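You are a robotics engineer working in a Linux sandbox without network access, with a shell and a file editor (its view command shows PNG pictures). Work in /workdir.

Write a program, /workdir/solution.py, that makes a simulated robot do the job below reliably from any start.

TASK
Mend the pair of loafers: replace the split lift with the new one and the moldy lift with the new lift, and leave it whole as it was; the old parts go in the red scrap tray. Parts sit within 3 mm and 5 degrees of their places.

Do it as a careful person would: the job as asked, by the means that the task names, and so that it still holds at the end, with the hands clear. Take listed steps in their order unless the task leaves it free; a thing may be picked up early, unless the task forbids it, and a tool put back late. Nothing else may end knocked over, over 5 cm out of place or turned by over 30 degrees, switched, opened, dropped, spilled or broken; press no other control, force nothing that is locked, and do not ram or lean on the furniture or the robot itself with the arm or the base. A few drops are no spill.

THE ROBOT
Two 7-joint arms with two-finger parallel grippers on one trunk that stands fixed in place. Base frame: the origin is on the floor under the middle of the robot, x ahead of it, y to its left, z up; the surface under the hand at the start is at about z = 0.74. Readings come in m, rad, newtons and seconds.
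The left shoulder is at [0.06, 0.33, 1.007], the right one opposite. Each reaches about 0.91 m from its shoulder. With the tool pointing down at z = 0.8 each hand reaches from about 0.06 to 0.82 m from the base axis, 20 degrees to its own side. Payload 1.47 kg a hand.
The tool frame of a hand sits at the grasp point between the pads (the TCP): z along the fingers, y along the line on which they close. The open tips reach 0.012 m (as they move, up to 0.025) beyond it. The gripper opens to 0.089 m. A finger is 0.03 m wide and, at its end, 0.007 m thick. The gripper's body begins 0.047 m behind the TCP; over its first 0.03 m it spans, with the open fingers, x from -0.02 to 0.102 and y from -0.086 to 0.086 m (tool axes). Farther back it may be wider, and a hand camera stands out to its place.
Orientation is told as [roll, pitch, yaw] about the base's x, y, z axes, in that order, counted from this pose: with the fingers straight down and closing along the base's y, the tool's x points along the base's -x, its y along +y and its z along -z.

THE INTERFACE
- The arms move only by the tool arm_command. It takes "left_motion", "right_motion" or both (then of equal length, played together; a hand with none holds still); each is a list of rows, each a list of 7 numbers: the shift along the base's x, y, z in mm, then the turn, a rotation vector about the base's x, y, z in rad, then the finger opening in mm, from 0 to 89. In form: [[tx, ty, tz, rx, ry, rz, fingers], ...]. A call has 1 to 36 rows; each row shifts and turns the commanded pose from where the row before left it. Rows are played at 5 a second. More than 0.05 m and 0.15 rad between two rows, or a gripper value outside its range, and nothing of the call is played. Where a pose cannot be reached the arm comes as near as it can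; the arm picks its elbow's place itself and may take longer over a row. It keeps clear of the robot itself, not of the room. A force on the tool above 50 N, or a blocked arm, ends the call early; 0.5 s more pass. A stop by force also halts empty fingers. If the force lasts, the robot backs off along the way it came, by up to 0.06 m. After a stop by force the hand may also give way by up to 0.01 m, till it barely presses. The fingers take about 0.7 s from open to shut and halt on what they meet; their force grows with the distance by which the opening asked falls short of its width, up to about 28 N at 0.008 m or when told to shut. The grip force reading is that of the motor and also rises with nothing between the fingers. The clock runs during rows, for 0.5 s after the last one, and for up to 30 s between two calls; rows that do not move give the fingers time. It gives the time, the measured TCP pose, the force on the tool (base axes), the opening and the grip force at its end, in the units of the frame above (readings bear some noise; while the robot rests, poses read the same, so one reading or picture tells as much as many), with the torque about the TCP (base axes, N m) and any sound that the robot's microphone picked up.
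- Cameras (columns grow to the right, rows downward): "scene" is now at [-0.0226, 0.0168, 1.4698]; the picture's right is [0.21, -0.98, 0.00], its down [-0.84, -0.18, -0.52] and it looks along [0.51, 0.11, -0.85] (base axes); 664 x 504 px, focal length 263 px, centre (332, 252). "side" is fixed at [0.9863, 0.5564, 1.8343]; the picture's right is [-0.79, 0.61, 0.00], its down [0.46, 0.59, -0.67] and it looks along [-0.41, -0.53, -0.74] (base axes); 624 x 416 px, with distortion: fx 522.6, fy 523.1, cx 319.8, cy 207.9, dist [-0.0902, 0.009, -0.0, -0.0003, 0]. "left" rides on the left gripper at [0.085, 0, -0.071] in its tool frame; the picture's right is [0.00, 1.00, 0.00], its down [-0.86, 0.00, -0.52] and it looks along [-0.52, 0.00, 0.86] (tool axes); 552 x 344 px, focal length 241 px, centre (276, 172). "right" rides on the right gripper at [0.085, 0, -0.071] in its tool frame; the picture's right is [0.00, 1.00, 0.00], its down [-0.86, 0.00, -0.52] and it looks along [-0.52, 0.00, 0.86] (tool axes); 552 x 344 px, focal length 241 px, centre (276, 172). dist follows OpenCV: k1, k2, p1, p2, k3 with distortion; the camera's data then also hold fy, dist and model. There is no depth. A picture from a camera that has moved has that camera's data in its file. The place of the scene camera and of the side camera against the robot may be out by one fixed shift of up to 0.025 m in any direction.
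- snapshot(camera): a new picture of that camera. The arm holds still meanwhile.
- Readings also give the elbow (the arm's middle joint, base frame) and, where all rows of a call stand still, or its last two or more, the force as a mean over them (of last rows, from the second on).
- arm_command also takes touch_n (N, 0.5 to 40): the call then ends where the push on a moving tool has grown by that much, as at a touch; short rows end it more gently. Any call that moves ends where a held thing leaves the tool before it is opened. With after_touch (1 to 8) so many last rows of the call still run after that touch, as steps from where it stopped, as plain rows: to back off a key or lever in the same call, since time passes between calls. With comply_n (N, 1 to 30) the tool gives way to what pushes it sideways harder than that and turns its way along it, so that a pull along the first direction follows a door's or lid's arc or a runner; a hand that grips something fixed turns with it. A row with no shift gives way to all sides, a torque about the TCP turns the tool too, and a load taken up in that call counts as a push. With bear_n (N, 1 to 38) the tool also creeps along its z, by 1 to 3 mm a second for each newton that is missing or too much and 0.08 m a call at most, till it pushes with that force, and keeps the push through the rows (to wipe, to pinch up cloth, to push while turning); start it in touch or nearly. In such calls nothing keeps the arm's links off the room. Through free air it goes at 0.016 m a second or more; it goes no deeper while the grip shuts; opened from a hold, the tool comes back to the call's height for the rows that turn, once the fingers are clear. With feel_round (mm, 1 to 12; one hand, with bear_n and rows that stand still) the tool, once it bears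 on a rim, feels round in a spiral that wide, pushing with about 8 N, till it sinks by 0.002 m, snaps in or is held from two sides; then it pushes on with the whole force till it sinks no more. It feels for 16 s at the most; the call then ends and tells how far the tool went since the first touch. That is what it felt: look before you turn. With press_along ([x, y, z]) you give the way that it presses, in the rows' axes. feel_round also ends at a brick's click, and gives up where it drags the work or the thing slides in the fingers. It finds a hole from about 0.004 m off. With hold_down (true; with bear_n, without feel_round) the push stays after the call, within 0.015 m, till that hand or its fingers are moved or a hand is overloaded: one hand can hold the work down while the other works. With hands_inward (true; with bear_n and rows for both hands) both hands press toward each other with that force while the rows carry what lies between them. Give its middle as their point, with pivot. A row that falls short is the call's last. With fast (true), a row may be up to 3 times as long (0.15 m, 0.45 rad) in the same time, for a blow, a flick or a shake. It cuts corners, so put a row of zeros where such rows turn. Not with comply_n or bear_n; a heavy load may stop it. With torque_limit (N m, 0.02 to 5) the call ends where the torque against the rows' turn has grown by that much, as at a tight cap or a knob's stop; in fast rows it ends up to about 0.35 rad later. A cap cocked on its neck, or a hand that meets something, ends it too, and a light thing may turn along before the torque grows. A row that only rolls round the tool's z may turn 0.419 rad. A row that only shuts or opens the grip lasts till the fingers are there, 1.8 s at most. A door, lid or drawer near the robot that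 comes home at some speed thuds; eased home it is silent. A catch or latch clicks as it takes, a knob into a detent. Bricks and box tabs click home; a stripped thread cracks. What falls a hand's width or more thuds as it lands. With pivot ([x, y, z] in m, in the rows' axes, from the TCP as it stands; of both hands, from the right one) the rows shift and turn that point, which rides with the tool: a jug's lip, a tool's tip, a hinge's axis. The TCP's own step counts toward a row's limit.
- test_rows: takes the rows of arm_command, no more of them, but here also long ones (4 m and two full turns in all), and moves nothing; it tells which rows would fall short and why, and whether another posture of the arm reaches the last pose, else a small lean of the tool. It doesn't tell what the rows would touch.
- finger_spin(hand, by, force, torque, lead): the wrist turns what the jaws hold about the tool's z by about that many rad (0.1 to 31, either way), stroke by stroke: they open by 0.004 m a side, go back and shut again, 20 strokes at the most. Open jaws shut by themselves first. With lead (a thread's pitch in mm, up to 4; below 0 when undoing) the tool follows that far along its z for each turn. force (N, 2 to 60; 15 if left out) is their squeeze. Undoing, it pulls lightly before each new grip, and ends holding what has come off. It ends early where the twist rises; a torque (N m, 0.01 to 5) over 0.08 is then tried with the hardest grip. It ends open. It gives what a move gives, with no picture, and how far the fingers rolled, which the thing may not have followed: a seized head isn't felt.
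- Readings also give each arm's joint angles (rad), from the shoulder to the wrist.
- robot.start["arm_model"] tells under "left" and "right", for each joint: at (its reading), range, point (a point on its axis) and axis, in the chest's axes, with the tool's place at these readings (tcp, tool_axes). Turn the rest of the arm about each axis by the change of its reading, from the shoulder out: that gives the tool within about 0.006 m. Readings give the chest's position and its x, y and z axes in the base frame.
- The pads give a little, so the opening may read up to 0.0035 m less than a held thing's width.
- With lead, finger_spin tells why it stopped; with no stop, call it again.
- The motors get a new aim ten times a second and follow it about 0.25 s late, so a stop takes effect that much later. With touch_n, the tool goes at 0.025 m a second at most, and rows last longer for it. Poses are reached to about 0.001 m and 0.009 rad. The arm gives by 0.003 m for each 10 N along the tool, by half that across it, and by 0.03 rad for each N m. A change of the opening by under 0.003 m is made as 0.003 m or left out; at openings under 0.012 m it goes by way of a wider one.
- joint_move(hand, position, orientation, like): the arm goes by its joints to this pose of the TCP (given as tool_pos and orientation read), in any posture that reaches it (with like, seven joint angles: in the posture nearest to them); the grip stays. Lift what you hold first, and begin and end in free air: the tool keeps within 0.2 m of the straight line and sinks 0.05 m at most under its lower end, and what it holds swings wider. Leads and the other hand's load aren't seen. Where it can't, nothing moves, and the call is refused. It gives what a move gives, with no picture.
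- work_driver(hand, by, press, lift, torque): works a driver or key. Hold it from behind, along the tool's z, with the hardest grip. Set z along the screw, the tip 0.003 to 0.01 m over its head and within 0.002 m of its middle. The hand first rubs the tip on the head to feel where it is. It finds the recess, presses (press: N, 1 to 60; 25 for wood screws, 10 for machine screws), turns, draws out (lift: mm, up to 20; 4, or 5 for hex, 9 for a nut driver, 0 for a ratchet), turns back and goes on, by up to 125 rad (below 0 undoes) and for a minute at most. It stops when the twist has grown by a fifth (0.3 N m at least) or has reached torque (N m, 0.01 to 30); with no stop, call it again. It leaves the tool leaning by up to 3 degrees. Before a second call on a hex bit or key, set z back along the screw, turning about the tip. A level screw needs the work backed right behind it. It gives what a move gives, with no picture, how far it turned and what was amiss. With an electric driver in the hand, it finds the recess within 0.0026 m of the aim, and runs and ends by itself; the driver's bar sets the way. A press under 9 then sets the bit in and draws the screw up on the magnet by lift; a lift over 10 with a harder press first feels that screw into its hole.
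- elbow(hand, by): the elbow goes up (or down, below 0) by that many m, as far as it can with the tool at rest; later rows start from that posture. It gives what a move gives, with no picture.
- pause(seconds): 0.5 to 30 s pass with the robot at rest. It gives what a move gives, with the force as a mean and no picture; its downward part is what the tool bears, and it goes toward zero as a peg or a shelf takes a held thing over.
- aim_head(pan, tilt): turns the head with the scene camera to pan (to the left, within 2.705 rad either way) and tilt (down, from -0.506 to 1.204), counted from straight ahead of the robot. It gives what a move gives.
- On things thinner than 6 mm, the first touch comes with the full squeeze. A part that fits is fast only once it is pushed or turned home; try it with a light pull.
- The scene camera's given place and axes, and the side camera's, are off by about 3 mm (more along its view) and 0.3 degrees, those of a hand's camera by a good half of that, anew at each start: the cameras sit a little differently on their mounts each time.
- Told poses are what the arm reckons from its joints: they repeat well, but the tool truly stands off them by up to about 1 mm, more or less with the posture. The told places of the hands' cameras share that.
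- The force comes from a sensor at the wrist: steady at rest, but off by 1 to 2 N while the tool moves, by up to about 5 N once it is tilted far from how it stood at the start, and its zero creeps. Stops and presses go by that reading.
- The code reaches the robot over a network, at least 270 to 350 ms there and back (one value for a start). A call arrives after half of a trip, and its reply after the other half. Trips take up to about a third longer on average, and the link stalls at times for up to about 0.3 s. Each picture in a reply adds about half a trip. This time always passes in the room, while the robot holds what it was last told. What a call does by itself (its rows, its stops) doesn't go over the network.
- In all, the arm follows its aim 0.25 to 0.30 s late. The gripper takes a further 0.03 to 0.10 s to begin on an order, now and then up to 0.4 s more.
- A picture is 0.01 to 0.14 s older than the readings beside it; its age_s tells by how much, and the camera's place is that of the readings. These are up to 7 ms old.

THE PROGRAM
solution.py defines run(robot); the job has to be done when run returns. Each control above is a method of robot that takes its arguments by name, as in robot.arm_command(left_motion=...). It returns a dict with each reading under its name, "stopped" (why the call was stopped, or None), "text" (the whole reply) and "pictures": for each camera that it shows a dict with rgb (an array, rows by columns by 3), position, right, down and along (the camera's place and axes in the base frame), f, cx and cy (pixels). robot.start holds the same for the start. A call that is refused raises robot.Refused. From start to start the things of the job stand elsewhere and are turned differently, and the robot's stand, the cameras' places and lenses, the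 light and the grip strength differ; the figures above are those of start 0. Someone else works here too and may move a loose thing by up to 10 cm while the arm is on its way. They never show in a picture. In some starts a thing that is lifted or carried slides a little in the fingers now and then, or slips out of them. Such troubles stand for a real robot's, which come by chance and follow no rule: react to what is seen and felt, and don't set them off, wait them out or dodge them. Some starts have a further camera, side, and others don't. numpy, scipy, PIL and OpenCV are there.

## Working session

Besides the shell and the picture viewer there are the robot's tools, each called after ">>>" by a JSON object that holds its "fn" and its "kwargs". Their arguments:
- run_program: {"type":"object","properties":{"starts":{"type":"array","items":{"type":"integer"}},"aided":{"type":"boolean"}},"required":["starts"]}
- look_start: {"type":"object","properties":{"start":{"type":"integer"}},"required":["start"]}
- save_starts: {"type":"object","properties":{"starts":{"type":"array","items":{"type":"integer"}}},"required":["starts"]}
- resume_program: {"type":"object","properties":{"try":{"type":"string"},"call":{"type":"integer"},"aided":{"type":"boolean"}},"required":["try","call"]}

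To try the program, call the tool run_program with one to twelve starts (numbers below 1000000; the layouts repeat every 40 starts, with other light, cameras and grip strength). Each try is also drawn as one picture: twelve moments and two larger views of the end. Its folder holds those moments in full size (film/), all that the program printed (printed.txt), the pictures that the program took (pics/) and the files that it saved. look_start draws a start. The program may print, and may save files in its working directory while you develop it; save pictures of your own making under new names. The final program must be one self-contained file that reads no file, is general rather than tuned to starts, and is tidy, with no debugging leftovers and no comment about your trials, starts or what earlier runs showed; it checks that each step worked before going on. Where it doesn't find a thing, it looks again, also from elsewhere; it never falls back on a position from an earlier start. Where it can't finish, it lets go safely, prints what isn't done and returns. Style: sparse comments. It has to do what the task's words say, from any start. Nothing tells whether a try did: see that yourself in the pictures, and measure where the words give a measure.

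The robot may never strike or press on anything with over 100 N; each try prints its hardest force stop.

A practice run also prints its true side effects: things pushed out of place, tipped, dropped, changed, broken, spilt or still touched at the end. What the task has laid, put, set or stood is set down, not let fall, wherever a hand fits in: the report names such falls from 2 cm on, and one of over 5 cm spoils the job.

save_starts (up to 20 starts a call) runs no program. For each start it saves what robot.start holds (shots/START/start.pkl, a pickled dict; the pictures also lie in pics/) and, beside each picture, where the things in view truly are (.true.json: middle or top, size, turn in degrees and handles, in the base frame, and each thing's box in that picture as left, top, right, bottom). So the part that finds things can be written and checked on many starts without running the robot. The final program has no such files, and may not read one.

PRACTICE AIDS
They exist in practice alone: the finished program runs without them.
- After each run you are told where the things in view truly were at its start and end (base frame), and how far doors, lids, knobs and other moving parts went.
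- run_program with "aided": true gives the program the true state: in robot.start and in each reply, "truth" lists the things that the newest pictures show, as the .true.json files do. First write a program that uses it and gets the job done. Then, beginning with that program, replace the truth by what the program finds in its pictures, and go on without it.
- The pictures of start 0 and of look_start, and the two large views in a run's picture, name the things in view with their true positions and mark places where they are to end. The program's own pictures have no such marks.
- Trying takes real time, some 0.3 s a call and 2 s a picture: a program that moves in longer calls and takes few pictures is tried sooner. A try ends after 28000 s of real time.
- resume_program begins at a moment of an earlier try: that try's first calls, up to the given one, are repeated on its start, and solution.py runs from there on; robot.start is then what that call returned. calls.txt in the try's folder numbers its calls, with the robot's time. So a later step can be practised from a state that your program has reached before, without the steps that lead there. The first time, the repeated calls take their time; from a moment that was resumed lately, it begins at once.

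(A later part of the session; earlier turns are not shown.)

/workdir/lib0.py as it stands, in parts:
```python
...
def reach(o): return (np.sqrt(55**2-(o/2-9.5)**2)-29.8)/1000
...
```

>>> {"fn": "run_program", "kwargs": {"starts": [0], "aided": true}}

```text
start 0: the program ran to its end; ended at 103 s after 83 calls; force stops 0; side effects: none; picture: runs/005_start0/film.png
truly, at the start (base frame, m): new lift middle [0.641, 0.063, 0.744], turned 53.0 degrees; brown lift middle [0.528, -0.038, 0.851], turned -180.0 degrees; new lift middle [0.316, -0.071, 0.744], turned 59.0 degrees; brown lift middle [0.392, -0.038, 0.851], turned -180.0 degrees; black heel cap middle [0.528, -0.038, 0.861], turned -180.0 degrees; black heel cap middle [0.392, -0.038, 0.861], turned -180.0 degrees; split lift middle [0.528, -0.038, 0.842], turned -180.0 degrees; moldy lift middle [0.392, -0.038, 0.842], turned -180.0 degrees; red scrap tray top [0.35, 0.12, 0.744], turned -180.0 degrees; red scrap tray middle [0.35, 0.12, 0.752], turned -180.0 degrees; leaflet middle [0.482, -0.318, 0.873], turned 180.0 degrees
truly, at the end (base frame, m): new lift middle [0.641, 0.063, 0.744], turned 53.0 degrees; brown lift middle [0.528, -0.038, 0.851], turned -180.0 degrees; new lift middle [0.316, -0.071, 0.744], turned 59.0 degrees; brown lift middle [0.549, 0.14, 0.744], turned -180.0 degrees; black heel cap middle [0.528, -0.038, 0.861], turned -180.0 degrees; black heel cap middle [0.481, 0.139, 0.745], turned 179.0 degrees; split lift middle [0.528, -0.038, 0.842], turned -180.0 degrees; moldy lift middle [0.35, 0.119, 0.748], turned -180.0 degrees; red scrap tray top [0.35, 0.12, 0.744], turned -180.0 degrees; red scrap tray middle [0.35, 0.12, 0.752], turned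 -180.0 degrees; leaflet middle [0.482, -0.318, 0.873], turned 180.0 degrees; pink baby loafer middle [0.736, 0.105, 0.765], turned -176.0 degrees; medium post middle [0.745, -0.025, 0.778], turned -180.0 degrees; sign mast middle [0.765, -0.1, 0.834], turned 0.0 degrees; yellow baby slip-on shoe middle [0.814, 0.105, 0.77], turned -178.0 degrees; short post middle [0.8, -0.025, 0.768], turned -180.0 degrees
.0655 0.2 None [] {}
grip t 75.0 [0.3921, -0.0371, 0.8622] [-0.002, -0.002, -1.573] F [0.0, 0.2, 0.5] T [-0.08, 0.0, 0.0] o 0.0521 28.2 None [] {}
pull t 76.6 [0.3925, -0.0377, 0.8642] [-0.002, 0.0, -1.573] F [0.0, 1.2, -0.2] T [-0.03, -0.01, -0.01] o 0.0521 28.0 None [] {}
pull t 77.8 [0.3922, -0.0376, 0.8651] [-0.002, -0.002, -1.573] F [0.0, 0.5, -0.3] T [-0.02, -0.01, 0.0] o 0.0521 28.0 None [] {}
pull t 79.0 [0.3926, -0.0376, 0.8674] [0.0, -0.002, -1.573] F [-0.1, 0.5, -0.3] T [-0.08, -0.03, -0.02] o 0.0521 27.3 None [] {}
pull t 80.0 [0.3926, -0.0377, 0.8679] [-0.002, -0.002, -1.573] F [0.2, 0.1, 0.0] T [-0.02, 0.02, -0.02] o 0.0521 28.3 None [] {}
9, 1.895, -0.148, 1.618, -2.525]
right_elbow: [0.0381, -0.3991, 1.2963]
left joints allow a turn about the tool's z of: [6.109, -0.698]
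chest position: [0.0001, 0.0002, 1.007]
chest axes: [[1.0, 0.0, -0.0001], [0.0, 1.0, -0.0001], [0.0001, 0.0001, 1.0]]
head pan, tilt: [0.209, 1.025]
stops so far: 1
rel t 82.1 [0.3921, -0.038, 0.8987] [-0.002, -0.002, -1.573] F [-0.1, 0.2, -0.3] T [-0.03, -0.02, -0.01] o 0.0521 28.2 None [] {}
go t 84.1 [0.3919, 0.0006, 0.95] [0.002, 0.003, -1.572] F [0.0, 0.2, -0.1] T [-0.03, -0.01, -0.01] o 0.0521 28.1 None [] {}
go t 86.4 [0.3495, 0.1199, 0.9493] [0.002, 0.003, -1.572] F [0.0, 0.1, -0.1] T [-0.02, -0.02, -0.01] o 0.0521 27.6 None [] {}
go t 88.2 [0.3502, 0.1199, 0.7853] [-0.002, -0.004, -1.573] F [0.0, 0.2, -0.4] T [-0.02, -0.01, -0.01] o 0.0521 27.8 None [] {}
down t 91.2 [0.3502, 0.1196, 0.7681] [-0.002, -0.004, -1.573] F [0.3, 0.3, 0.3] T [-0.06, 0.03, 0.01] o 0.0521 28.3 stopped in row 11 (left hand): the force on the tool changed by as much as was asked; the commanded pose now lies on the row's line, as far along as the tool got [] {}
grip t 93.3 [0.3504, 0.1196, 0.768] [-0.002, -0.004, -1.573] F [0.2, 0.2, 0.0] T [-0.03, 0.03, 0.0] o 0.0655 0.0 None [] {}
rel t 95.1 [0.3501, 0.1194, 0.818] [0.0, -0.005, -1.571] F [0.0, 0.0, -0.1] T [-0.01, -0.01, 0.0] o 0.0655 0.1 None [] {}
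rel t 97.4 [0.3506, 0.1202, 0.9477] [0.0, -0.004, -1.573] F [-0.1, 0.1, -0.4] T [0.01, -0.01, -0.01] o 0.0655 0.0 None [] {}
go t 99.1 [0.3919, -0.0111, 0.9109] [-0.007, 0.002, -1.564] F [-0.4, 0.4, 0.2] T [-0.08, -0.07, -0.02] o 0.0655 0.1 None [] {}
go t 101.2 [0.3921, 0.0303, 0.8799] [0.004, 0.002, -1.574] F [0.0, -0.1, -0.1] T [0.01, -0.02, 0.0] o 0.0888 0.0 None [] {}
go t 103.3 [0.4495, 0.1103, 0.9998] [0.002, 0.0, -1.576] F [-0.1, 0.2, -0.5] T [-0.02, -0.02, 0.0] o 0.0888 0.1 None [] {}
```

```bash
cd /workdir; head -50 runs/005_start0/printed.txt | cut -c1-230 | grep -vE "^(chest|head|right_|left joints)" ; cat > mont.py <<'E'
import pickle,sys,numpy as np,cv2
from PIL import Image,ImageDraw
def mont(ims,out,cols=3,scale=1,tags=None):
    w,h=[int(x*scale) for x in ims[0].shape[1::-1]]
    W=Image.new('RGB',(cols*w,-(-len(ims)//cols)*h))
    for i,a in enumerate(ims):
        im=Image.fromarray(a).resize((w,h),Image.LANCZOS)
        ImageDraw.Draw(im).text((4,4),str(tags[i] if tags else i),fill='yellow'); W.paste(im,(i%cols*w,i//cols*h))
    W.save(out)
E
python -c "
from mont import *
l=pickle.load(open('runs/005_start0/log.pkl','rb'))
print([(i,x[0]) for i,x in enumerate(l)])
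ims=[x[2]['pictures'][x[1]]['rgb'] for x in l]
sel=[1,2,3,4,5,6,7,8,9,12,13,18]
mont([ims[i] for i in sel],'v/a.png',3,1,[f'{i} {l[i][0]}' for i in sel])
"
```

```text
go t 1.2 [0.3831, -0.1686, 1.1417] [0.0, 0.0, 0.001] F [0.1, 0.0, 0.1] T [0.0, 0.03, 0.01] o 0.0888 0.1 stopped in row 3 (right hand): the arm was blocked (forearm on something outside); the commanded pose is now the measured one 
go t 3.1 [0.45, 0.1106, 0.9996] [0.0, 0.0, 0.002] F [-0.2, 0.1, 0.1] T [-0.01, -0.04, -0.01] o 0.0888 0.1 None [] {}
turn t 6.3 [0.4502, 0.1101, 0.9998] [0.002, -0.002, -1.564] F [0.1, 0.2, -0.2] T [-0.03, -0.01, -0.01] o 0.0888 0.0 None [] {}
go t 7.8 [0.3915, 0.0301, 0.95] [0.0, 0.004, -1.581] F [0.0, -0.1, 0.1] T [0.01, -0.01, -0.03] o 0.0888 0.1 None [] {}
go t 9.5 [0.3919, -0.0383, 0.9302] [-0.002, 0.002, -1.569] F [0.4, -0.1, 0.2] T [-0.01, 0.05, 0.01] o 0.066 0.1 None [] {}
go t 11.7 [0.3918, -0.0377, 0.8802] [-0.003, -0.002, -1.566] F [-0.2, 0.0, 0.0] T [-0.01, -0.04, 0.0] o 0.066 0.0 None [] {}
grip t 13.8 [0.392, -0.0373, 0.8808] [-0.005, -0.004, -1.566] F [-0.5, -0.1, 1.0] T [0.01, 0.03, 0.0] o 0.0521 27.9 None [] {}
pull t 15.4 [0.392, -0.0373, 0.8808] [-0.003, -0.004, -1.566] F [0.5, -1.2, -2.1] T [-0.03, 0.01, 0.01] o 0.0521 28.0 None [] {}
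pull t 16.5 [0.392, -0.0373, 0.8808] [-0.003, -0.004, -1.566] F [1.7, -2.6, -6.8] T [-0.03, -0.02, 0.01] o 0.0521 28.2 None [] {}
pull t 17.5 [0.392, -0.0373, 0.8808] [-0.003, -0.004, -1.566] F [2.5, -3.2, -8.5] T [-0.09, -0.01, 0.01] o 0.0521 28.3 None [] {}
pull t 18.6 [0.392, -0.0373, 0.8808] [-0.005, -0.002, -1.566] F [3.6, -4.7, -12.1] T [-0.11, -0.08, 0.01] o 0.0521 28.2 None [] {}
, -0.389, 1.895, -0.148, 1.618, -2.524]
stops so far: 1
rel t 20.7 [0.3928, -0.0369, 0.9174] [-0.003, -0.004, -1.566] F [-0.1, 0.1, -0.5] T [-0.01, -0.02, -0.01] o 0.0521 28.2 None [] {'heard': 'pop'}
go t 22.5 [0.3915, 0.0007, 0.9489] [-0.003, -0.002, -1.574] F [0.1, 0.2, -0.5] T [-0.03, -0.02, 0.0] o 0.0521 27.3 None [] {}
go t 25.0 [0.4796, 0.1399, 0.9504] [0.005, 0.0, -1.567] F [-0.3, 0.0, 0.0] T [0.01, -0.06, -0.02] o 0.0521 28.0 None [] {}
go t 26.9 [0.4802, 0.1394, 0.7847] [0.002, 0.003, -1.576] F [-0.2, 0.2, 0.0] T [-0.03, -0.04, -0.01] o 0.0521 27.9 None [] {}
down t 30.1 [0.4809, 0.1393, 0.7648] [0.002, 0.003, -1.576] F [-0.2, 0.2, 0.4] T [-0.03, -0.03, -0.01] o 0.0521 27.4 stopped in row 12 (left hand): the force on the tool changed by as much as was asked; the commanded pose now lies
grip t 32.1 [0.4809, 0.1394, 0.7647] [0.0, 0.003, -1.576] F [-0.3, 0.3, 0.1] T [-0.05, -0.05, -0.01] o 0.0655 0.0 None [] {}
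rel t 33.8 [0.4798, 0.1394, 0.815] [0.002, 0.003, -1.576] F [0.0, 0.1, -0.2] T [-0.01, 0.0, -0.01] o 0.066 0.1 None [] {}
rel t 36.1 [0.48, 0.1395, 0.9448] [0.002, 0.003, -1.576] F [-0.2, 0.0, -0.6] T [-0.02, -0.02, -0.01] o 0.0655 0.0 None [] {}
go t 38.0 [0.3922, -0.0107, 0.9098] [0.0, 0.003, -1.573] F [0.0, 0.2, 0.0] T [-0.04, -0.03, -0.01] o 0.066 0.1 None [] {}
go t 39.5 [0.3917, -0.0372, 0.9293] [0.0, -0.005, -1.564] F [0.2, 0.1, -0.4] T [-0.02, 0.0, 0.0] o 0.0655 0.0 None [] {}
go t 41.7 [0.3925, -0.0382, 0.8726] [-0.003, -0.002, -1.573] F [-0.2, 0.1, 0.1] T [-0.02, -0.05, 0.0] o 0.0655 0.0 None [] {}
grip t 43.7 [0.3925, -0.0381, 0.8729] [-0.003, -0.004, -1.573] F [0.1, 0.1, 0.8] T [-0.02, -0.04, 0.01] o 0.0521 27.8 None [] {}
pull t 45.3 [0.3925, -0.0377, 0.8735] [-0.003, -0.002, -1.575] F [0.1, 0.1, -0.1] T [-0.02, 0.01, 0.0] o 0.0521 28.3 None [] {}
pull t 46.4 [0.3924, -0.0383, 0.8753] [-0.003, -0.004, -1.575] F [-0.1, 0.1, 0.0] T [-0.02, -0.02, -0.01] o 0.0521 27.8 None [] {}
pull t 47.5 [0.3925, -0.0382, 0.8765] [-0.003, -0.002, -1.572] F [-0.4, 0.2, -0.3] T [-0.05, 0.1, 0.01] o 0.0521 28.6 None [] {}
pull t 48.6 [0.3928, -0.0382, 0.8781] [-0.003, -0.003, -1.572] F [-0.4, 0.4, -0.4] T [-0.05, -0.02, 0.0] o 0.0521 28.0 None [] {}
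.0381, -0.3991, 1.2963]
the right forearm leant on something, up to 4 N
stops so far: 1
rel t 50.8 [0.3932, -0.0378, 0.9084] [-0.003, -0.003, -1.572] F [-0.4, 0.1, -0.1] T [-0.01, -0.07, -0.01] o 0.0521 27.6 None [] {}
go t 52.8 [0.3911, -0.0006, 0.9503] [0.003, 0.002, -1.576] F [-0.2, 0.2, 0.1] T [-0.03, -0.05, -0.01] o 0.0521 28.4 None [] {}
go t 55.3 [0.551, 0.1404, 0.9494] [0.0, 0.0, -1.567] F [0.3, 0.1, -0.5] T [-0.02, 0.02, -0.01] o 0.0521 27.7 None [] {}
go t 57.2 [0.5496, 0.1392, 0.7847] [0.0, 0.0, -1.567] F [0.5, 0.4, -0.4] T [-0.07, 0.08, -0.02] o 0.0521 28.1 None [] {}
down t 60.5 [0.5498, 0.1396, 0.7658] [0.0, 0.0, -1.567] F [0.0, 0.2, 0.4] T [-0.06, -0.02, 0.0] o 0.0521 27.7 stopped in row 12 (left hand): the force on the tool changed by as much as was asked; the commanded pose now lies on the
grip t 62.5 [0.5499, 0.1396, 0.7657] [0.0, 0.0, -1.567] F [-0.1, 0.1, 0.1] T [-0.03, -0.02, 0.0] o 0.0655 0.2 None [] {}
rel t 64.5 [0.5492, 0.1395, 0.8161] [0.0, 0.0, -1.567] F [0.0, 0.4, -0.1] T [-0.07, -0.02, -0.01] o 0.0655 0.0 None [] {}
rel t 66.7 [0.5491, 0.1395, 0.9455] [0.0, 0.0, -1.567] F [0.1, 0.0, -0.2] T [0.0, 0.01, 0.0] o 0.0655 0.0 None [] {}
go t 68.8 [0.3923, -0.0095, 0.9105] [0.0, 0.0, -1.571] F [-0.2, 0.4, -0.2] T [-0.07, -0.03, -0.02] o 0.0655 0.0 None [] {}
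[(0, 'side'), (1, 'above'), (2, 'around'), (3, 'held'), (4, 'lifted'), (5, 'look'), (6, 'down'), (7, 'released'), (8, 'parked'), (9, 'heel'), (10, 'above'), (11, 'around'), (12, 'held'), (13, 'lifted'), (14, 'look'), (15, 'down'), (16, 'released'), (17, 'parked'), (18, 'heel'), (19, 'above'), (20, 'around'), (21, 'held'), (22, 'lifted'), (23, 'look'), (24, 'down'), (25, 'released'), (26, 'parked'), (27, 'heel'), (28, 'heel')]
```

View /workdir/v/a.png

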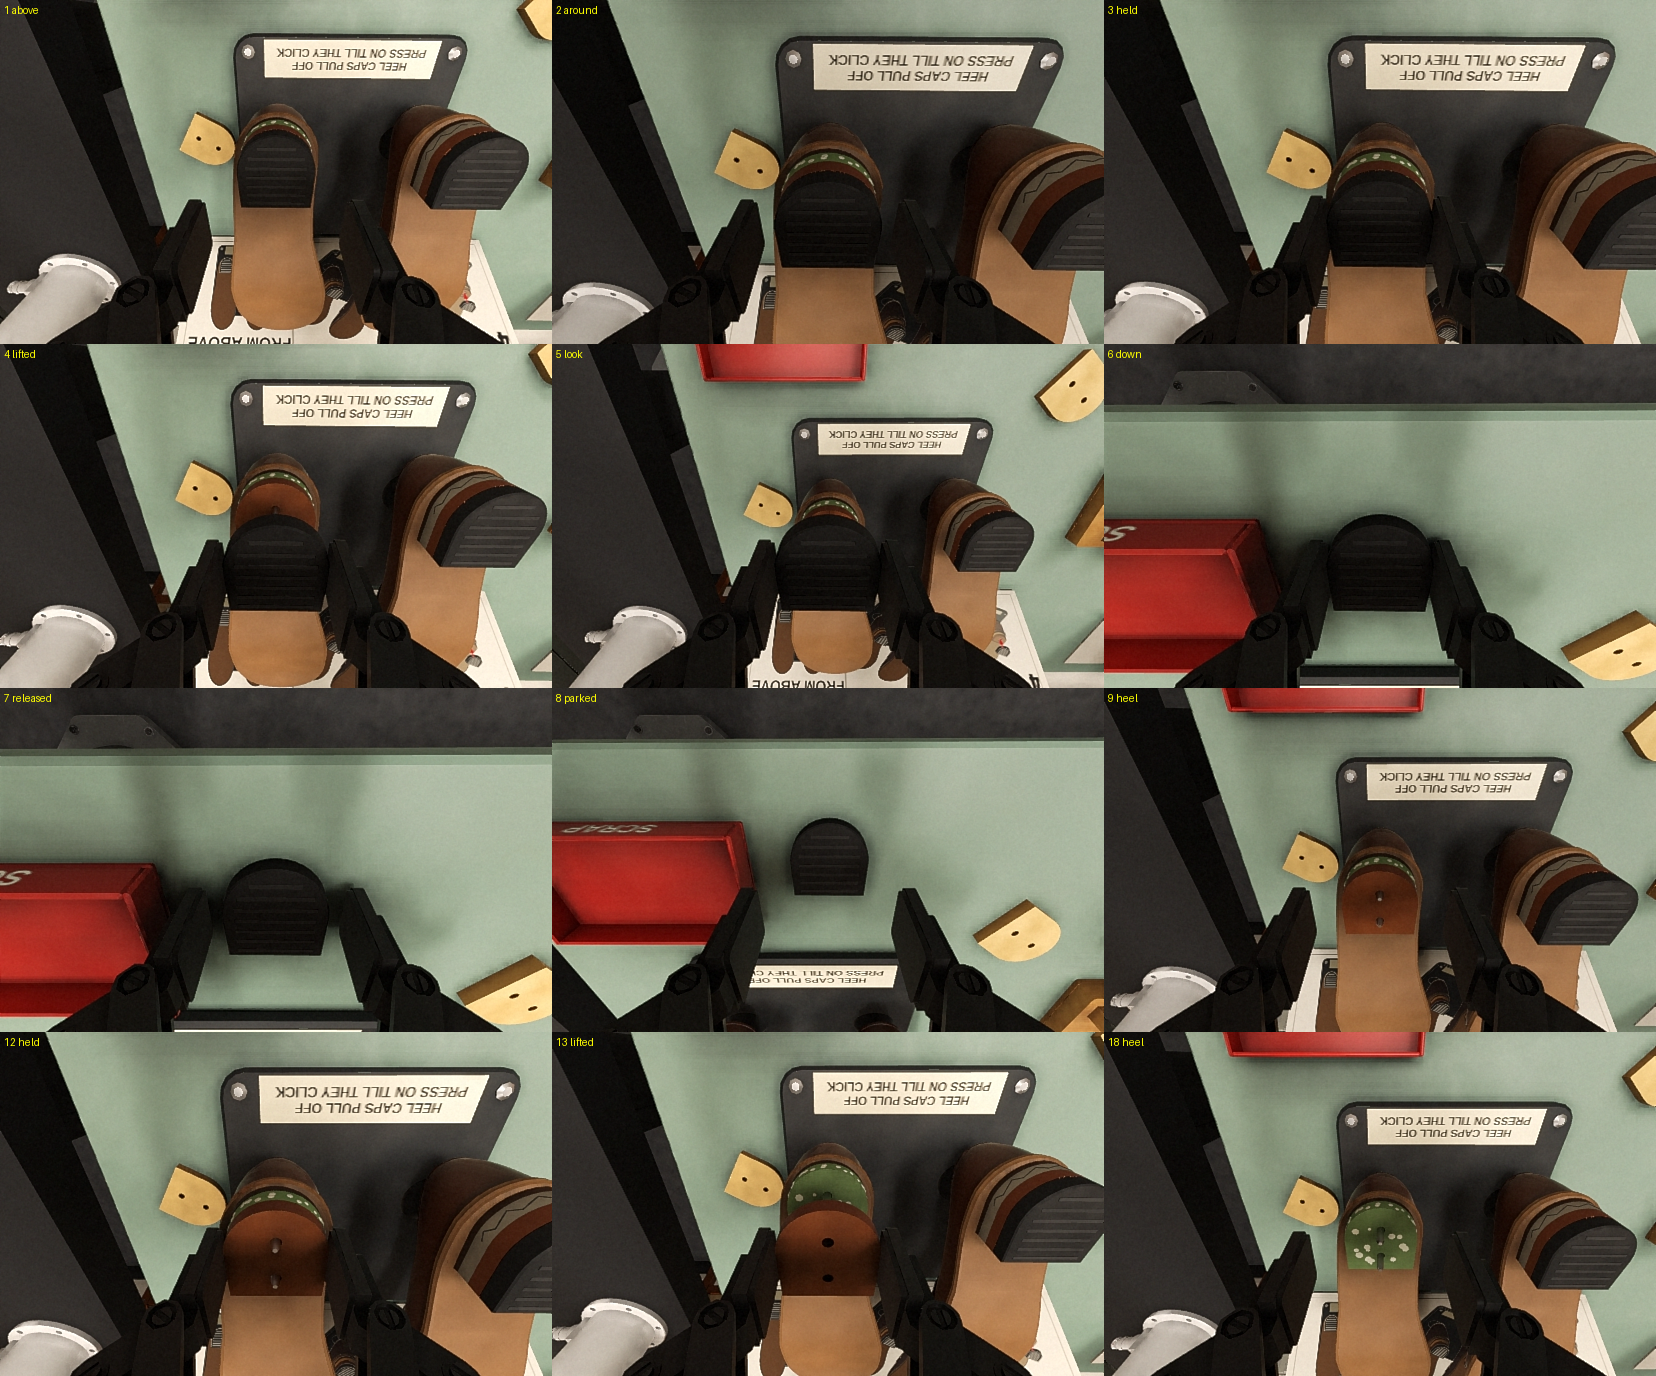

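```bash
cd /workdir; python -c "
from mont import *
l=pickle.load(open('runs/005_start0/log.pkl','rb'))
ims=[x[2]['pictures'][x[1]]['rgb'] for x in l]
g=lambda a:(255*(a/255.)**.6).astype(np.uint8)
sel=[(2,150),(12,150),(13,150),(21,150),(27,130),(28,200)]
mont([g(ims[i][y:y+140,206:346]) for i,y in sel],'v/a.png',3,4,[f'{i} {l[i][0]}' for i,y in sel])
"
```

```text
(no output)
```

View /workdir/v/a.png

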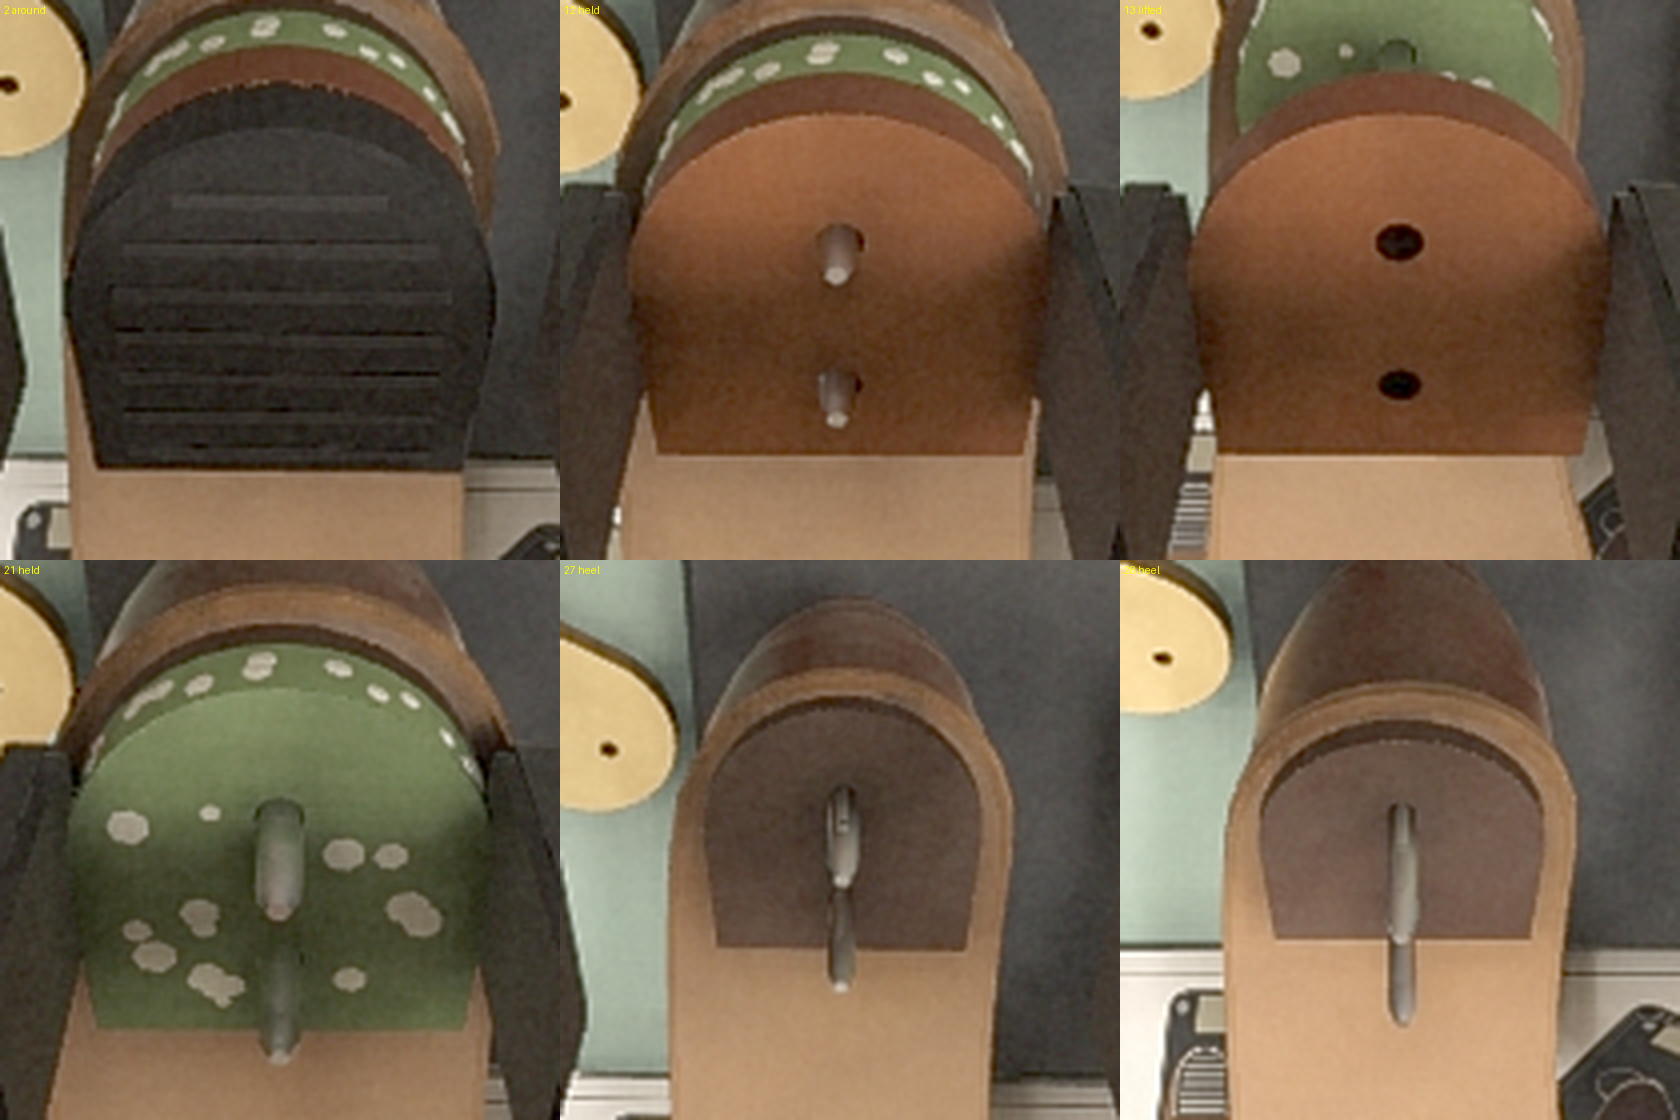

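```bash
cd /workdir; cat > geo.py <<'E'
from mont import *
def proj(c,P):
    d=np.asarray(P)-c['position']; z=d@c['along']
    return np.stack([c['cx']+c['f']*(d@c['right'])/z,c['cy']+c['f']*(d@c['down'])/z],-1)
def ortho(c,x0,x1,y0,y1,z,res):
    X,Y=np.meshgrid(np.arange(x0,x1,res),np.arange(y1,y0,-res))
    uv=proj(c,np.stack([X,Y,0*X+z],-1)).astype(np.float32)-.5
    return cv2.remap(c['rgb'],uv[...,0],uv[...,1],cv2.INTER_CUBIC)
def grid(a,x0,x1,y0,y1,res,ox,oy,step=.02):
    im=Image.fromarray(a); d=ImageDraw.Draw(im,'RGBA')
    for k in range(-40,40):
        u=(ox+k*step-x0)/res; v=(y1-oy-k*step)/res
        d.line([(u,0),(u,9999)],fill=(0,255,255,60)); d.text((u+1,12),str(round(k*step*1000)),fill='cyan')
        d.line([(0,v),(9999,v)],fill=(0,255,255,60)); d.text((2,v),str(round(k*step*1000)),fill='cyan')
    return np.array(im)
E
python - <<'E'
from geo import *
d=pickle.load(open('shots/0/start.pkl','rb'))['pictures']
for n,pts in (('scene',[(600,195),(640,262)]),('side',[(100,112),(20,131)])):
    c=d[n]; im=c['rgb'].astype(int)
    m=(im[...,0]>110)&(im[...,0]>1.9*im[...,1])&(im[...,1]>1.5*im[...,2])
    if n=='scene': m[:,:560]=0; m[:130]=0; m[300:]=0
    else: m[:,170:]=0; m[:60]=0; m[170:]=0
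    v,u=np.nonzero(m); xy=np.stack([(u-c['cx'])/c['f'],(v-c['cy'])/c['f']],-1)
    if n=='side': xy/= (1+c['dist'][0]*(xy**2).sum(1))[:,None]
    r=xy[:,:1]*c['right']+xy[:,1:]*c['down']+c['along']
    print(n,c['position'],np.percentile(r[:,1]/-r[:,2],[3,50,97]))
b=(.26,.66,-.33,.12)
ims=[grid(ortho(d[n],*b,z,.0007),*b,.0007,.46,-.038) for n,z in(('right',.748),('right',.84),('left',.84))]
mont(ims,'v/a.png',3,1)
E
```

```text
scene [-0.0226  0.0168  1.4698] [-1.05571786 -1.03257696 -1.00916183]
side [0.9863 0.5564 1.8343] [-1.24257666 -1.22761676 -1.21108785]
```

View /workdir/v/a.png

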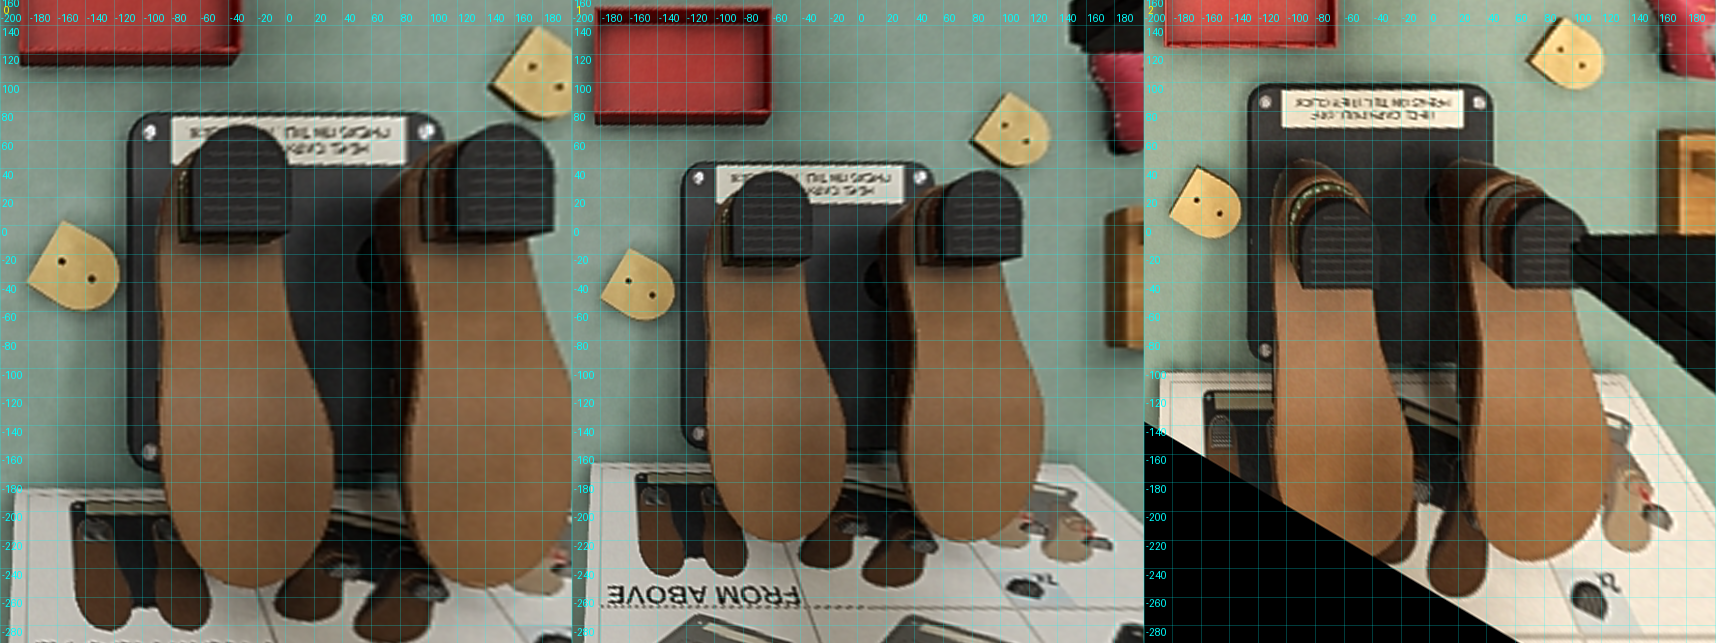

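```bash
cd /workdir; cat > p1_base.py <<'E'
"""Re-heel a pair of loafers: swap the bottom lift of each heel and scrap the old ones."""
import cv2
import numpy as np
from scipy import ndimage
from scipy.spatial.transform import Rotation

UP = np.array([0.0, 0.0, 1.0])
FINGERS_DOWN = np.diag([-1.0, 1.0, -1.0])
HANDS = ("left", "right")
TABLE = 0.74


class Trouble(Exception):
    """A step that could not be completed."""


def wrap(angle):
    return (angle + np.pi) % (2 * np.pi) - np.pi


def turn(vector):
    return Rotation.from_rotvec(vector).as_matrix()


def about_z(angle):
    c, s = np.cos(angle), np.sin(angle)
    return np.array([[c, -s, 0.0], [s, c, 0.0], [0.0, 0.0, 1.0]])


def attitude(yaw, lean=0.0):
    """Tool axes for a yaw and a lean about the closing line; a positive lean raises the camera."""
    return about_z(yaw) @ FINGERS_DOWN @ turn([0.0, lean, 0.0])


def yaw_of(axes):
    return np.arctan2(-axes[0, 1], axes[1, 1])


def tip_reach(opening):
    """How far the fingertips stand beyond the TCP; the fingers swing on 55 mm links."""
    return np.sqrt(0.055 ** 2 - (opening / 2 - 0.0095) ** 2) - 0.0298


class Chain:
    """Kinematics of one arm, with the elbow kept above the line from shoulder to wrist."""

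    def __init__(self, model, origin, axes):
        self.at = np.array(model["at"])
        self.range = np.array(model["range"])
        self.points = np.array(model["point"]) @ axes + origin
        self.axes = np.array(model["axis"]) @ axes
        self.axes /= np.linalg.norm(self.axes, axis=1, keepdims=True)
        self.tcp = np.array(model["tcp"]) @ axes + origin
        self.tool = Rotation.from_matrix((np.array(model["tool_axes"]) @ axes).T).as_matrix()
        self.shoulder = self.points[0]
        self.sense = np.sign(self.axes[0, 2])

    def forward(self, joints):
        rot, shift = np.eye(3), np.zeros(3)
        points, axes = [], []
        steps = turn(self.axes * (joints - self.at)[:, None])
        for point, axis, step in zip(self.points, self.axes, steps):
            points.append(rot @ point + shift)
            axes.append(rot @ axis)
            shift = shift + rot @ (point - step @ point)
            rot = rot @ step
        return rot @ self.tcp + shift, rot @ self.tool, np.array(points), np.array(axes)

    def bearing(self, place):
        return np.arctan2(place[1] - self.shoulder[1], place[0] - self.shoulder[0])

    def stretch(self, place, axes):
        """Distance from the shoulder to the wrist's bend."""
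        wrist = place - 0.247 * axes[:, 2] - self.shoulder
        along = wrist @ axes[:, 2]
        return np.hypot(along, np.linalg.norm(wrist - along * axes[:, 2]) - 0.076)

    def inverse(self, place, axes):
        """Joint angles for a pose, or None where it is not comfortably in reach."""
        if not 0.17 < self.stretch(place, axes) < 0.636:
            return None
        joints = np.array([self.sense * self.bearing(place - 0.247 * axes[:, 2]), 0.3, 0, 1.7, 0, 1.4, 0])
        joints[6] = self.sense * wrap(yaw_of(self.forward(joints)[1]) - yaw_of(axes))
        free = [0, 1, 3, 4, 5, 6]
        for _ in range(60):
            tcp, tool, points, spins = self.forward(joints)
            miss = np.r_[place - tcp, 0.3 * Rotation.from_matrix(axes @ tool.T).as_rotvec()]
            if np.linalg.norm(miss) < 1e-3:
                joints[6] = wrap(joints[6])
                inside = np.all((joints > self.range[:, 0] + 0.05) & (joints < self.range[:, 1] - 0.05))
                return joints if inside and abs(joints[6]) < 2.75 and abs(joints[4]) < 1.2 else None
            jac = np.c_[np.cross(spins, tcp - points), 0.3 * spins].T[:, free]
            step = jac.T @ np.linalg.solve(jac @ jac.T + 1e-4 * np.eye(6), miss)
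            joints[free] += step * min(1.0, 0.4 / np.abs(step).max())
        return None
E
cat > t.py <<'E'
from p1_base import *
import pickle,time
d=pickle.load(open('shots/0/start.pkl','rb'))
for h in HANDS:
    c=Chain(d['arm_model'][h],np.array(d['chest position']),np.array(d['chest axes']))
    for p,y,l in (([.52,.11,.7526],0,0),([.392,-.038,.88],-1.57,0),([.392,-.038,.88],1.57,0),([.628,-.038,.93],-1.57,0),([.76,-.02,.77],3,.3),([.35,.12,.77],-1.57,0),([.31,-.07,.77],0,.3),([.31,-.07,.77],0,-.3),([.7,0,1.03],2.7,.45)):
        t=time.time(); q=c.inverse(np.array(p),attitude(y,l)); print(h,p,y,l,round(c.stretch(np.array(p),attitude(y,l)),3),None if q is None else q.round(2),round(time.time()-t,4))
    for q in ([.25,-.25,0,1.9,0,1.6,0],[.25,-.3,0,2.1,0,1.7,0]):
        p,R,pts,_=c.forward(np.array(q)); print(p.round(3),R.round(2).tolist(),pts.round(3).tolist())
print(attitude(0,.3).round(2))
E
python t.py
```

```text
left [0.52, 0.11, 0.7526] 0 0 0.434 [ 0.45  0.48  0.    2.08  0.    0.58 -2.7 ] 0.0013
left [0.392, -0.038, 0.88] -1.57 0 0.437 [0.84 0.19 0.   2.07 0.   0.88 2.41] 0.0007
left [0.392, -0.038, 0.88] 1.57 0 0.437 [ 0.84  0.18  0.    2.08  0.    0.88 -0.73] 0.0006
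left [0.628, -0.038, 0.93] -1.57 0 0.625 [0.58 0.82 0.   0.96 0.   1.37 2.15] 0.0008
left [0.76, -0.02, 0.77] 3 0.3 0.641 None 0.0001
left [0.35, 0.12, 0.77] -1.57 0 0.282 [0.63 0.06 0.   2.66 0.   0.43 2.2 ] 0.0009
left [0.31, -0.07, 0.77] 0 0.3 0.44 [ 0.92  0.44  0.    2.05  0.32  0.86 -2.45] 0.0007
left [0.31, -0.07, 0.77] 0 -0.3 0.362 [ 1.06  0.31  0.    2.33 -0.66  0.44 -1.49] 0.0011
left [0.7, 0, 1.03] 2.7 0.45 0.584 [ 0.48  0.53  0.    1.3  -0.02  0.86  0.05] 0.0007
[0.423 0.238 1.1  ] [[0.96, -0.25, -0.1], [-0.25, -0.97, 0.03], [-0.11, -0.0, -0.99]] [[0.06, 0.33, 1.007], [0.06, 0.33, 1.007], [-0.01, 0.348, 1.291], [0.039, 0.336, 1.304], [0.376, 0.25, 1.354], [0.376, 0.25, 1.354], [0.439, 0.234, 1.249]]
[0.35  0.256 1.042] [[0.91, -0.25, -0.34], [-0.23, -0.97, 0.09], [-0.35, -0.0, -0.94]] [[0.06, 0.33, 1.007], [0.06, 0.33, 1.007], [-0.024, 0.352, 1.287], [0.025, 0.339, 1.302], [0.365, 0.252, 1.3], [0.365, 0.252, 1.3], [0.401, 0.243, 1.183]]
right [0.52, 0.11, 0.7526] 0 0 0.56 [ 0.76  0.83  0.    1.46 -0.    0.85 -2.38] 0.0008
right [0.392, -0.038, 0.88] -1.57 0 0.385 [ 0.72  0.02  0.    2.28 -0.    0.84 -0.85] 0.0008
right [0.392, -0.038, 0.88] 1.57 0 0.385 [ 0.72  0.02  0.    2.28 -0.    0.84  2.29] 0.0007
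right [0.628, -0.038, 0.93] -1.57 0 0.588 [ 0.47  0.62  0.    1.28 -0.    1.24 -1.1 ] 0.0006
right [0.76, -0.02, 0.77] 3 0.3 0.631 [ 0.46  1.17  0.    0.87 -0.22  0.87  0.72] 0.0009
right [0.35, 0.12, 0.77] -1.57 0 0.459 [ 1.    0.5   0.    1.98 -0.    0.66 -0.57] 0.0008
right [0.31, -0.07, 0.77] 0 0.3 0.341 [ 0.71  0.19  0.    2.44  0.28  0.77 -2.66] 0.0009
right [0.31, -0.07, 0.77] 0 -0.3 0.24 [ 0.78  0.03  0.    2.73 -0.93  0.26 -1.47] 0.0011
right [0.7, 0, 1.03] 2.7 0.45 0.629 [ 0.59  0.75  0.    0.9  -0.4   1.28  1.11] 0.0008
[ 0.423 -0.237  1.1  ] [[0.96, 0.25, -0.1], [0.25, -0.97, -0.03], [-0.11, -0.0, -0.99]] [[0.06, -0.33, 1.007], [0.06, -0.33, 1.007], [-0.01, -0.348, 1.291], [0.039, -0.335, 1.304], [0.376, -0.249, 1.354], [0.376, -0.249, 1.354], [0.439, -0.233, 1.249]]
[ 0.35  -0.256  1.042] [[0.91, 0.25, -0.34], [0.23, -0.97, -0.09], [-0.35, -0.0, -0.94]] [[0.06, -0.33, 1.007], [0.06, -0.33, 1.007], [-0.024, -0.351, 1.287], [0.025, -0.339, 1.302], [0.365, -0.252, 1.3], [0.365, -0.252, 1.3], [0.401, -0.243, 1.183]]
[[-0.96  0.   -0.3 ]
 [ 0.    1.    0.  ]
 [ 0.3   0.   -0.96]]
```

```bash
cd /workdir; cat > p2_arm.py <<'E'


class Arm:
    """One arm: keeps track of the commanded pose and turns goals into rows."""

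    def __init__(self, robot, name):
        self.robot, self.name = robot, name
        self.state = robot.start
        self.chain = Chain(self.state["arm_model"][name], np.array(self.state["chest position"]),
                           np.array(self.state["chest axes"]))
        self.place, self.axes = self.measured()
        self.aperture = min(self.read("opening"), 0.089)
        self.resting = False

    def read(self, what):
        return np.array(self.state[f"{self.name}_{what}"])

    def measured(self):
        return self.read("tool_pos"), Rotation.from_euler("xyz", self.read("orientation")).as_matrix() @ FINGERS_DOWN

    def look(self):
        return View(self.robot.snapshot(camera=self.name)["pictures"][self.name], self.measured())

    def play(self, poses, **options):
        """Pass through the poses, one row each. Returns why the arm stopped early, or None."""
        self.resting = False
        for first in range(0, len(poses), 36):
            origin, rows = self.place, []
            for place, axes in poses[first:first + 36]:
                spin = Rotation.from_matrix(axes @ self.axes.T).as_rotvec()
                rows.append([*(1000 * (place - self.place)).tolist(), *spin.tolist(), 1000 * float(self.aperture)])
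                self.place, self.axes = place, axes
            self.state = self.robot.arm_command(**{f"{self.name}_motion": rows}, **options)
            stopped = self.state["stopped"]
            place, axes = self.measured()
            if stopped and "on the row's line" in stopped:
                line = self.place - origin
                self.place = origin + line * ((place - origin) @ line) / max(line @ line, 1e-12)
            elif stopped or "out of reach" in self.state["text"]:
                self.place, self.axes = place, axes
                stopped = stopped or "out of reach"
            if stopped:
                return stopped
        return None

    def shift(self, by, step=0.02, **options):
        count = max(1, int(np.ceil(np.linalg.norm(by) / step)))
        return self.play([(self.place + np.asarray(by) * (k + 1) / count, self.axes) for k in range(count)], **options)

    def settle(self):
        """Stand still for a moment and return the mean force on the tool."""
        self.play([(self.place, self.axes)] * 3)
        return self.read("force")

    def fingers(self, aperture):
        self.aperture = aperture
        self.play([(self.place, self.axes)] * 3)
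        return float(self.read("opening"))

    def swing_to(self, place, yaw, lean):
        """The turn to that yaw in the direction that keeps the last joint within its range."""
        joints = self.chain.inverse(place, attitude(yaw, lean))
        if joints is None:
            raise Trouble(f"the {self.name} hand cannot reach {np.round(place, 3)}")
        expected = (self.chain.sense * (self.read("joint angles")[6] - joints[6])
                    + wrap(self.chain.bearing(place) - self.chain.bearing(self.place)))
        return expected + wrap(yaw - yaw_of(self.axes) - expected)

    def path(self, start, end):
        """Poses from one (x, y, z, yaw, lean) to another, eased at both ends."""
        span = end - start
        count = int(np.ceil(max(np.linalg.norm(span[:3]) / 0.036, np.linalg.norm(span[3:]) / 0.135, 0.1))) + 1
        speed = np.r_[0.5, np.ones(count - 2), 0.5]
        return [(s[:3], attitude(*s[3:])) for s in start + np.outer(np.cumsum(speed) / speed.sum(), span)]

    def glide(self, place, yaw, lean=0.0):
        """Go straight to a pose; where turning on the way would overstretch the arm, turn nearer the shoulder."""
        place = np.asarray(place, float)
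        start = np.r_[self.place, yaw_of(self.axes), np.arctan2(self.axes[2, 0], -self.axes[2, 2])]
        end = np.r_[place, start[3] + self.swing_to(place, yaw, lean), lean]
        poses = self.path(start, end)
        if max(self.chain.stretch(*pose) for pose in poses) > 0.642:
            via = min(start[:3], place, key=lambda p: self.chain.stretch(p, FINGERS_DOWN)).copy()
            via[2] = max(start[2], place[2])
            inward = about_z(self.chain.bearing(via))[:, 0]
            while self.chain.stretch(via, FINGERS_DOWN) > 0.62:
                via -= 0.01 * inward
            first, second = np.r_[via, start[3], 0.0], np.r_[via, end[3], 0.0]
            poses = self.path(start, first) + self.path(first, second) + self.path(second, end)
        return self.play(poses)

    def go(self, place, yaw, lean=0.0):
        stopped = self.glide(place, yaw, lean)
        if stopped:
            raise Trouble(f"the {self.name} arm stopped on its way: {stopped}")

    def jump(self, place, axes):
        """Go by the joints, which also brings the elbow back above the arm's line."""
        joints = self.chain.inverse(place, axes)
        angles = Rotation.from_matrix(axes @ FINGERS_DOWN).as_euler("xyz")
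        self.state = self.robot.joint_move(hand=self.name, position=place.tolist(), orientation=angles.tolist(),
                                           like=joints.tolist())
        self.place, self.axes = (place, axes) if not self.state["stopped"] else self.measured()
        if self.state["stopped"]:
            raise Trouble(f"the {self.name} arm stopped on its way: {self.state['stopped']}")

    def rest(self):
        """Wait high in front of the shoulder, out of the other arm's way."""
        if not self.resting:
            bearing = 0.25 * self.chain.sense
            self.jump(self.chain.shoulder + about_z(bearing) @ [0.38, 0.0, 0.22], attitude(bearing + np.pi, 0.3))
            self.resting = True
E
cat > e.py <<'E'
import pickle
class View:
    def __init__(s,p,tool): s.p=p; s.tool=tool
def run(robot):
    tr=[t for t in robot.start['truth'] if t['name']=='moldy lift'][0]
    a=np.radians(tr['yaw']+180); Rs=about_z(a); o=np.array(tr['centre'])+Rs@[.068,0,0]; o[2]=0
    L,Rr=Arm(robot,'left'),Arm(robot,'right')
    Rr.rest(); print(Rr.state['text']); L.rest(); print(L.read('joint angles'))
    out=[]
    out.append((robot.snapshot(camera='scene')['pictures']['scene'],None,None))
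    for xy in ((-.19,-.03),(-.17,.17),(0,.12),(.2,.18),(.28,.06),(.19,-.05)):
        c=o+Rs@[*xy,1.13]
        for back in np.arange(0,.2,.01):
            b=L.chain.bearing(c); A=attitude(b+np.pi,.45)
            p=c-A@[.085,0,-.071]-back*about_z(b)[:,0]
            if L.chain.inverse(p,A) is not None: break
        L.go(p,b+np.pi,.45); print(back,p.round(3),L.read('joint angles'),L.state['clock'])
        r=robot.snapshot(camera='left'); out.append((r['pictures']['left'],L.measured(),r['truth']))
    pickle.dump(dict(start=robot.start,views=out,o=o,a=a),open('survey.pkl','wb'))
E
cat p1_base.py p2_arm.py e.py > solution.py
```

```text
(no output)
```

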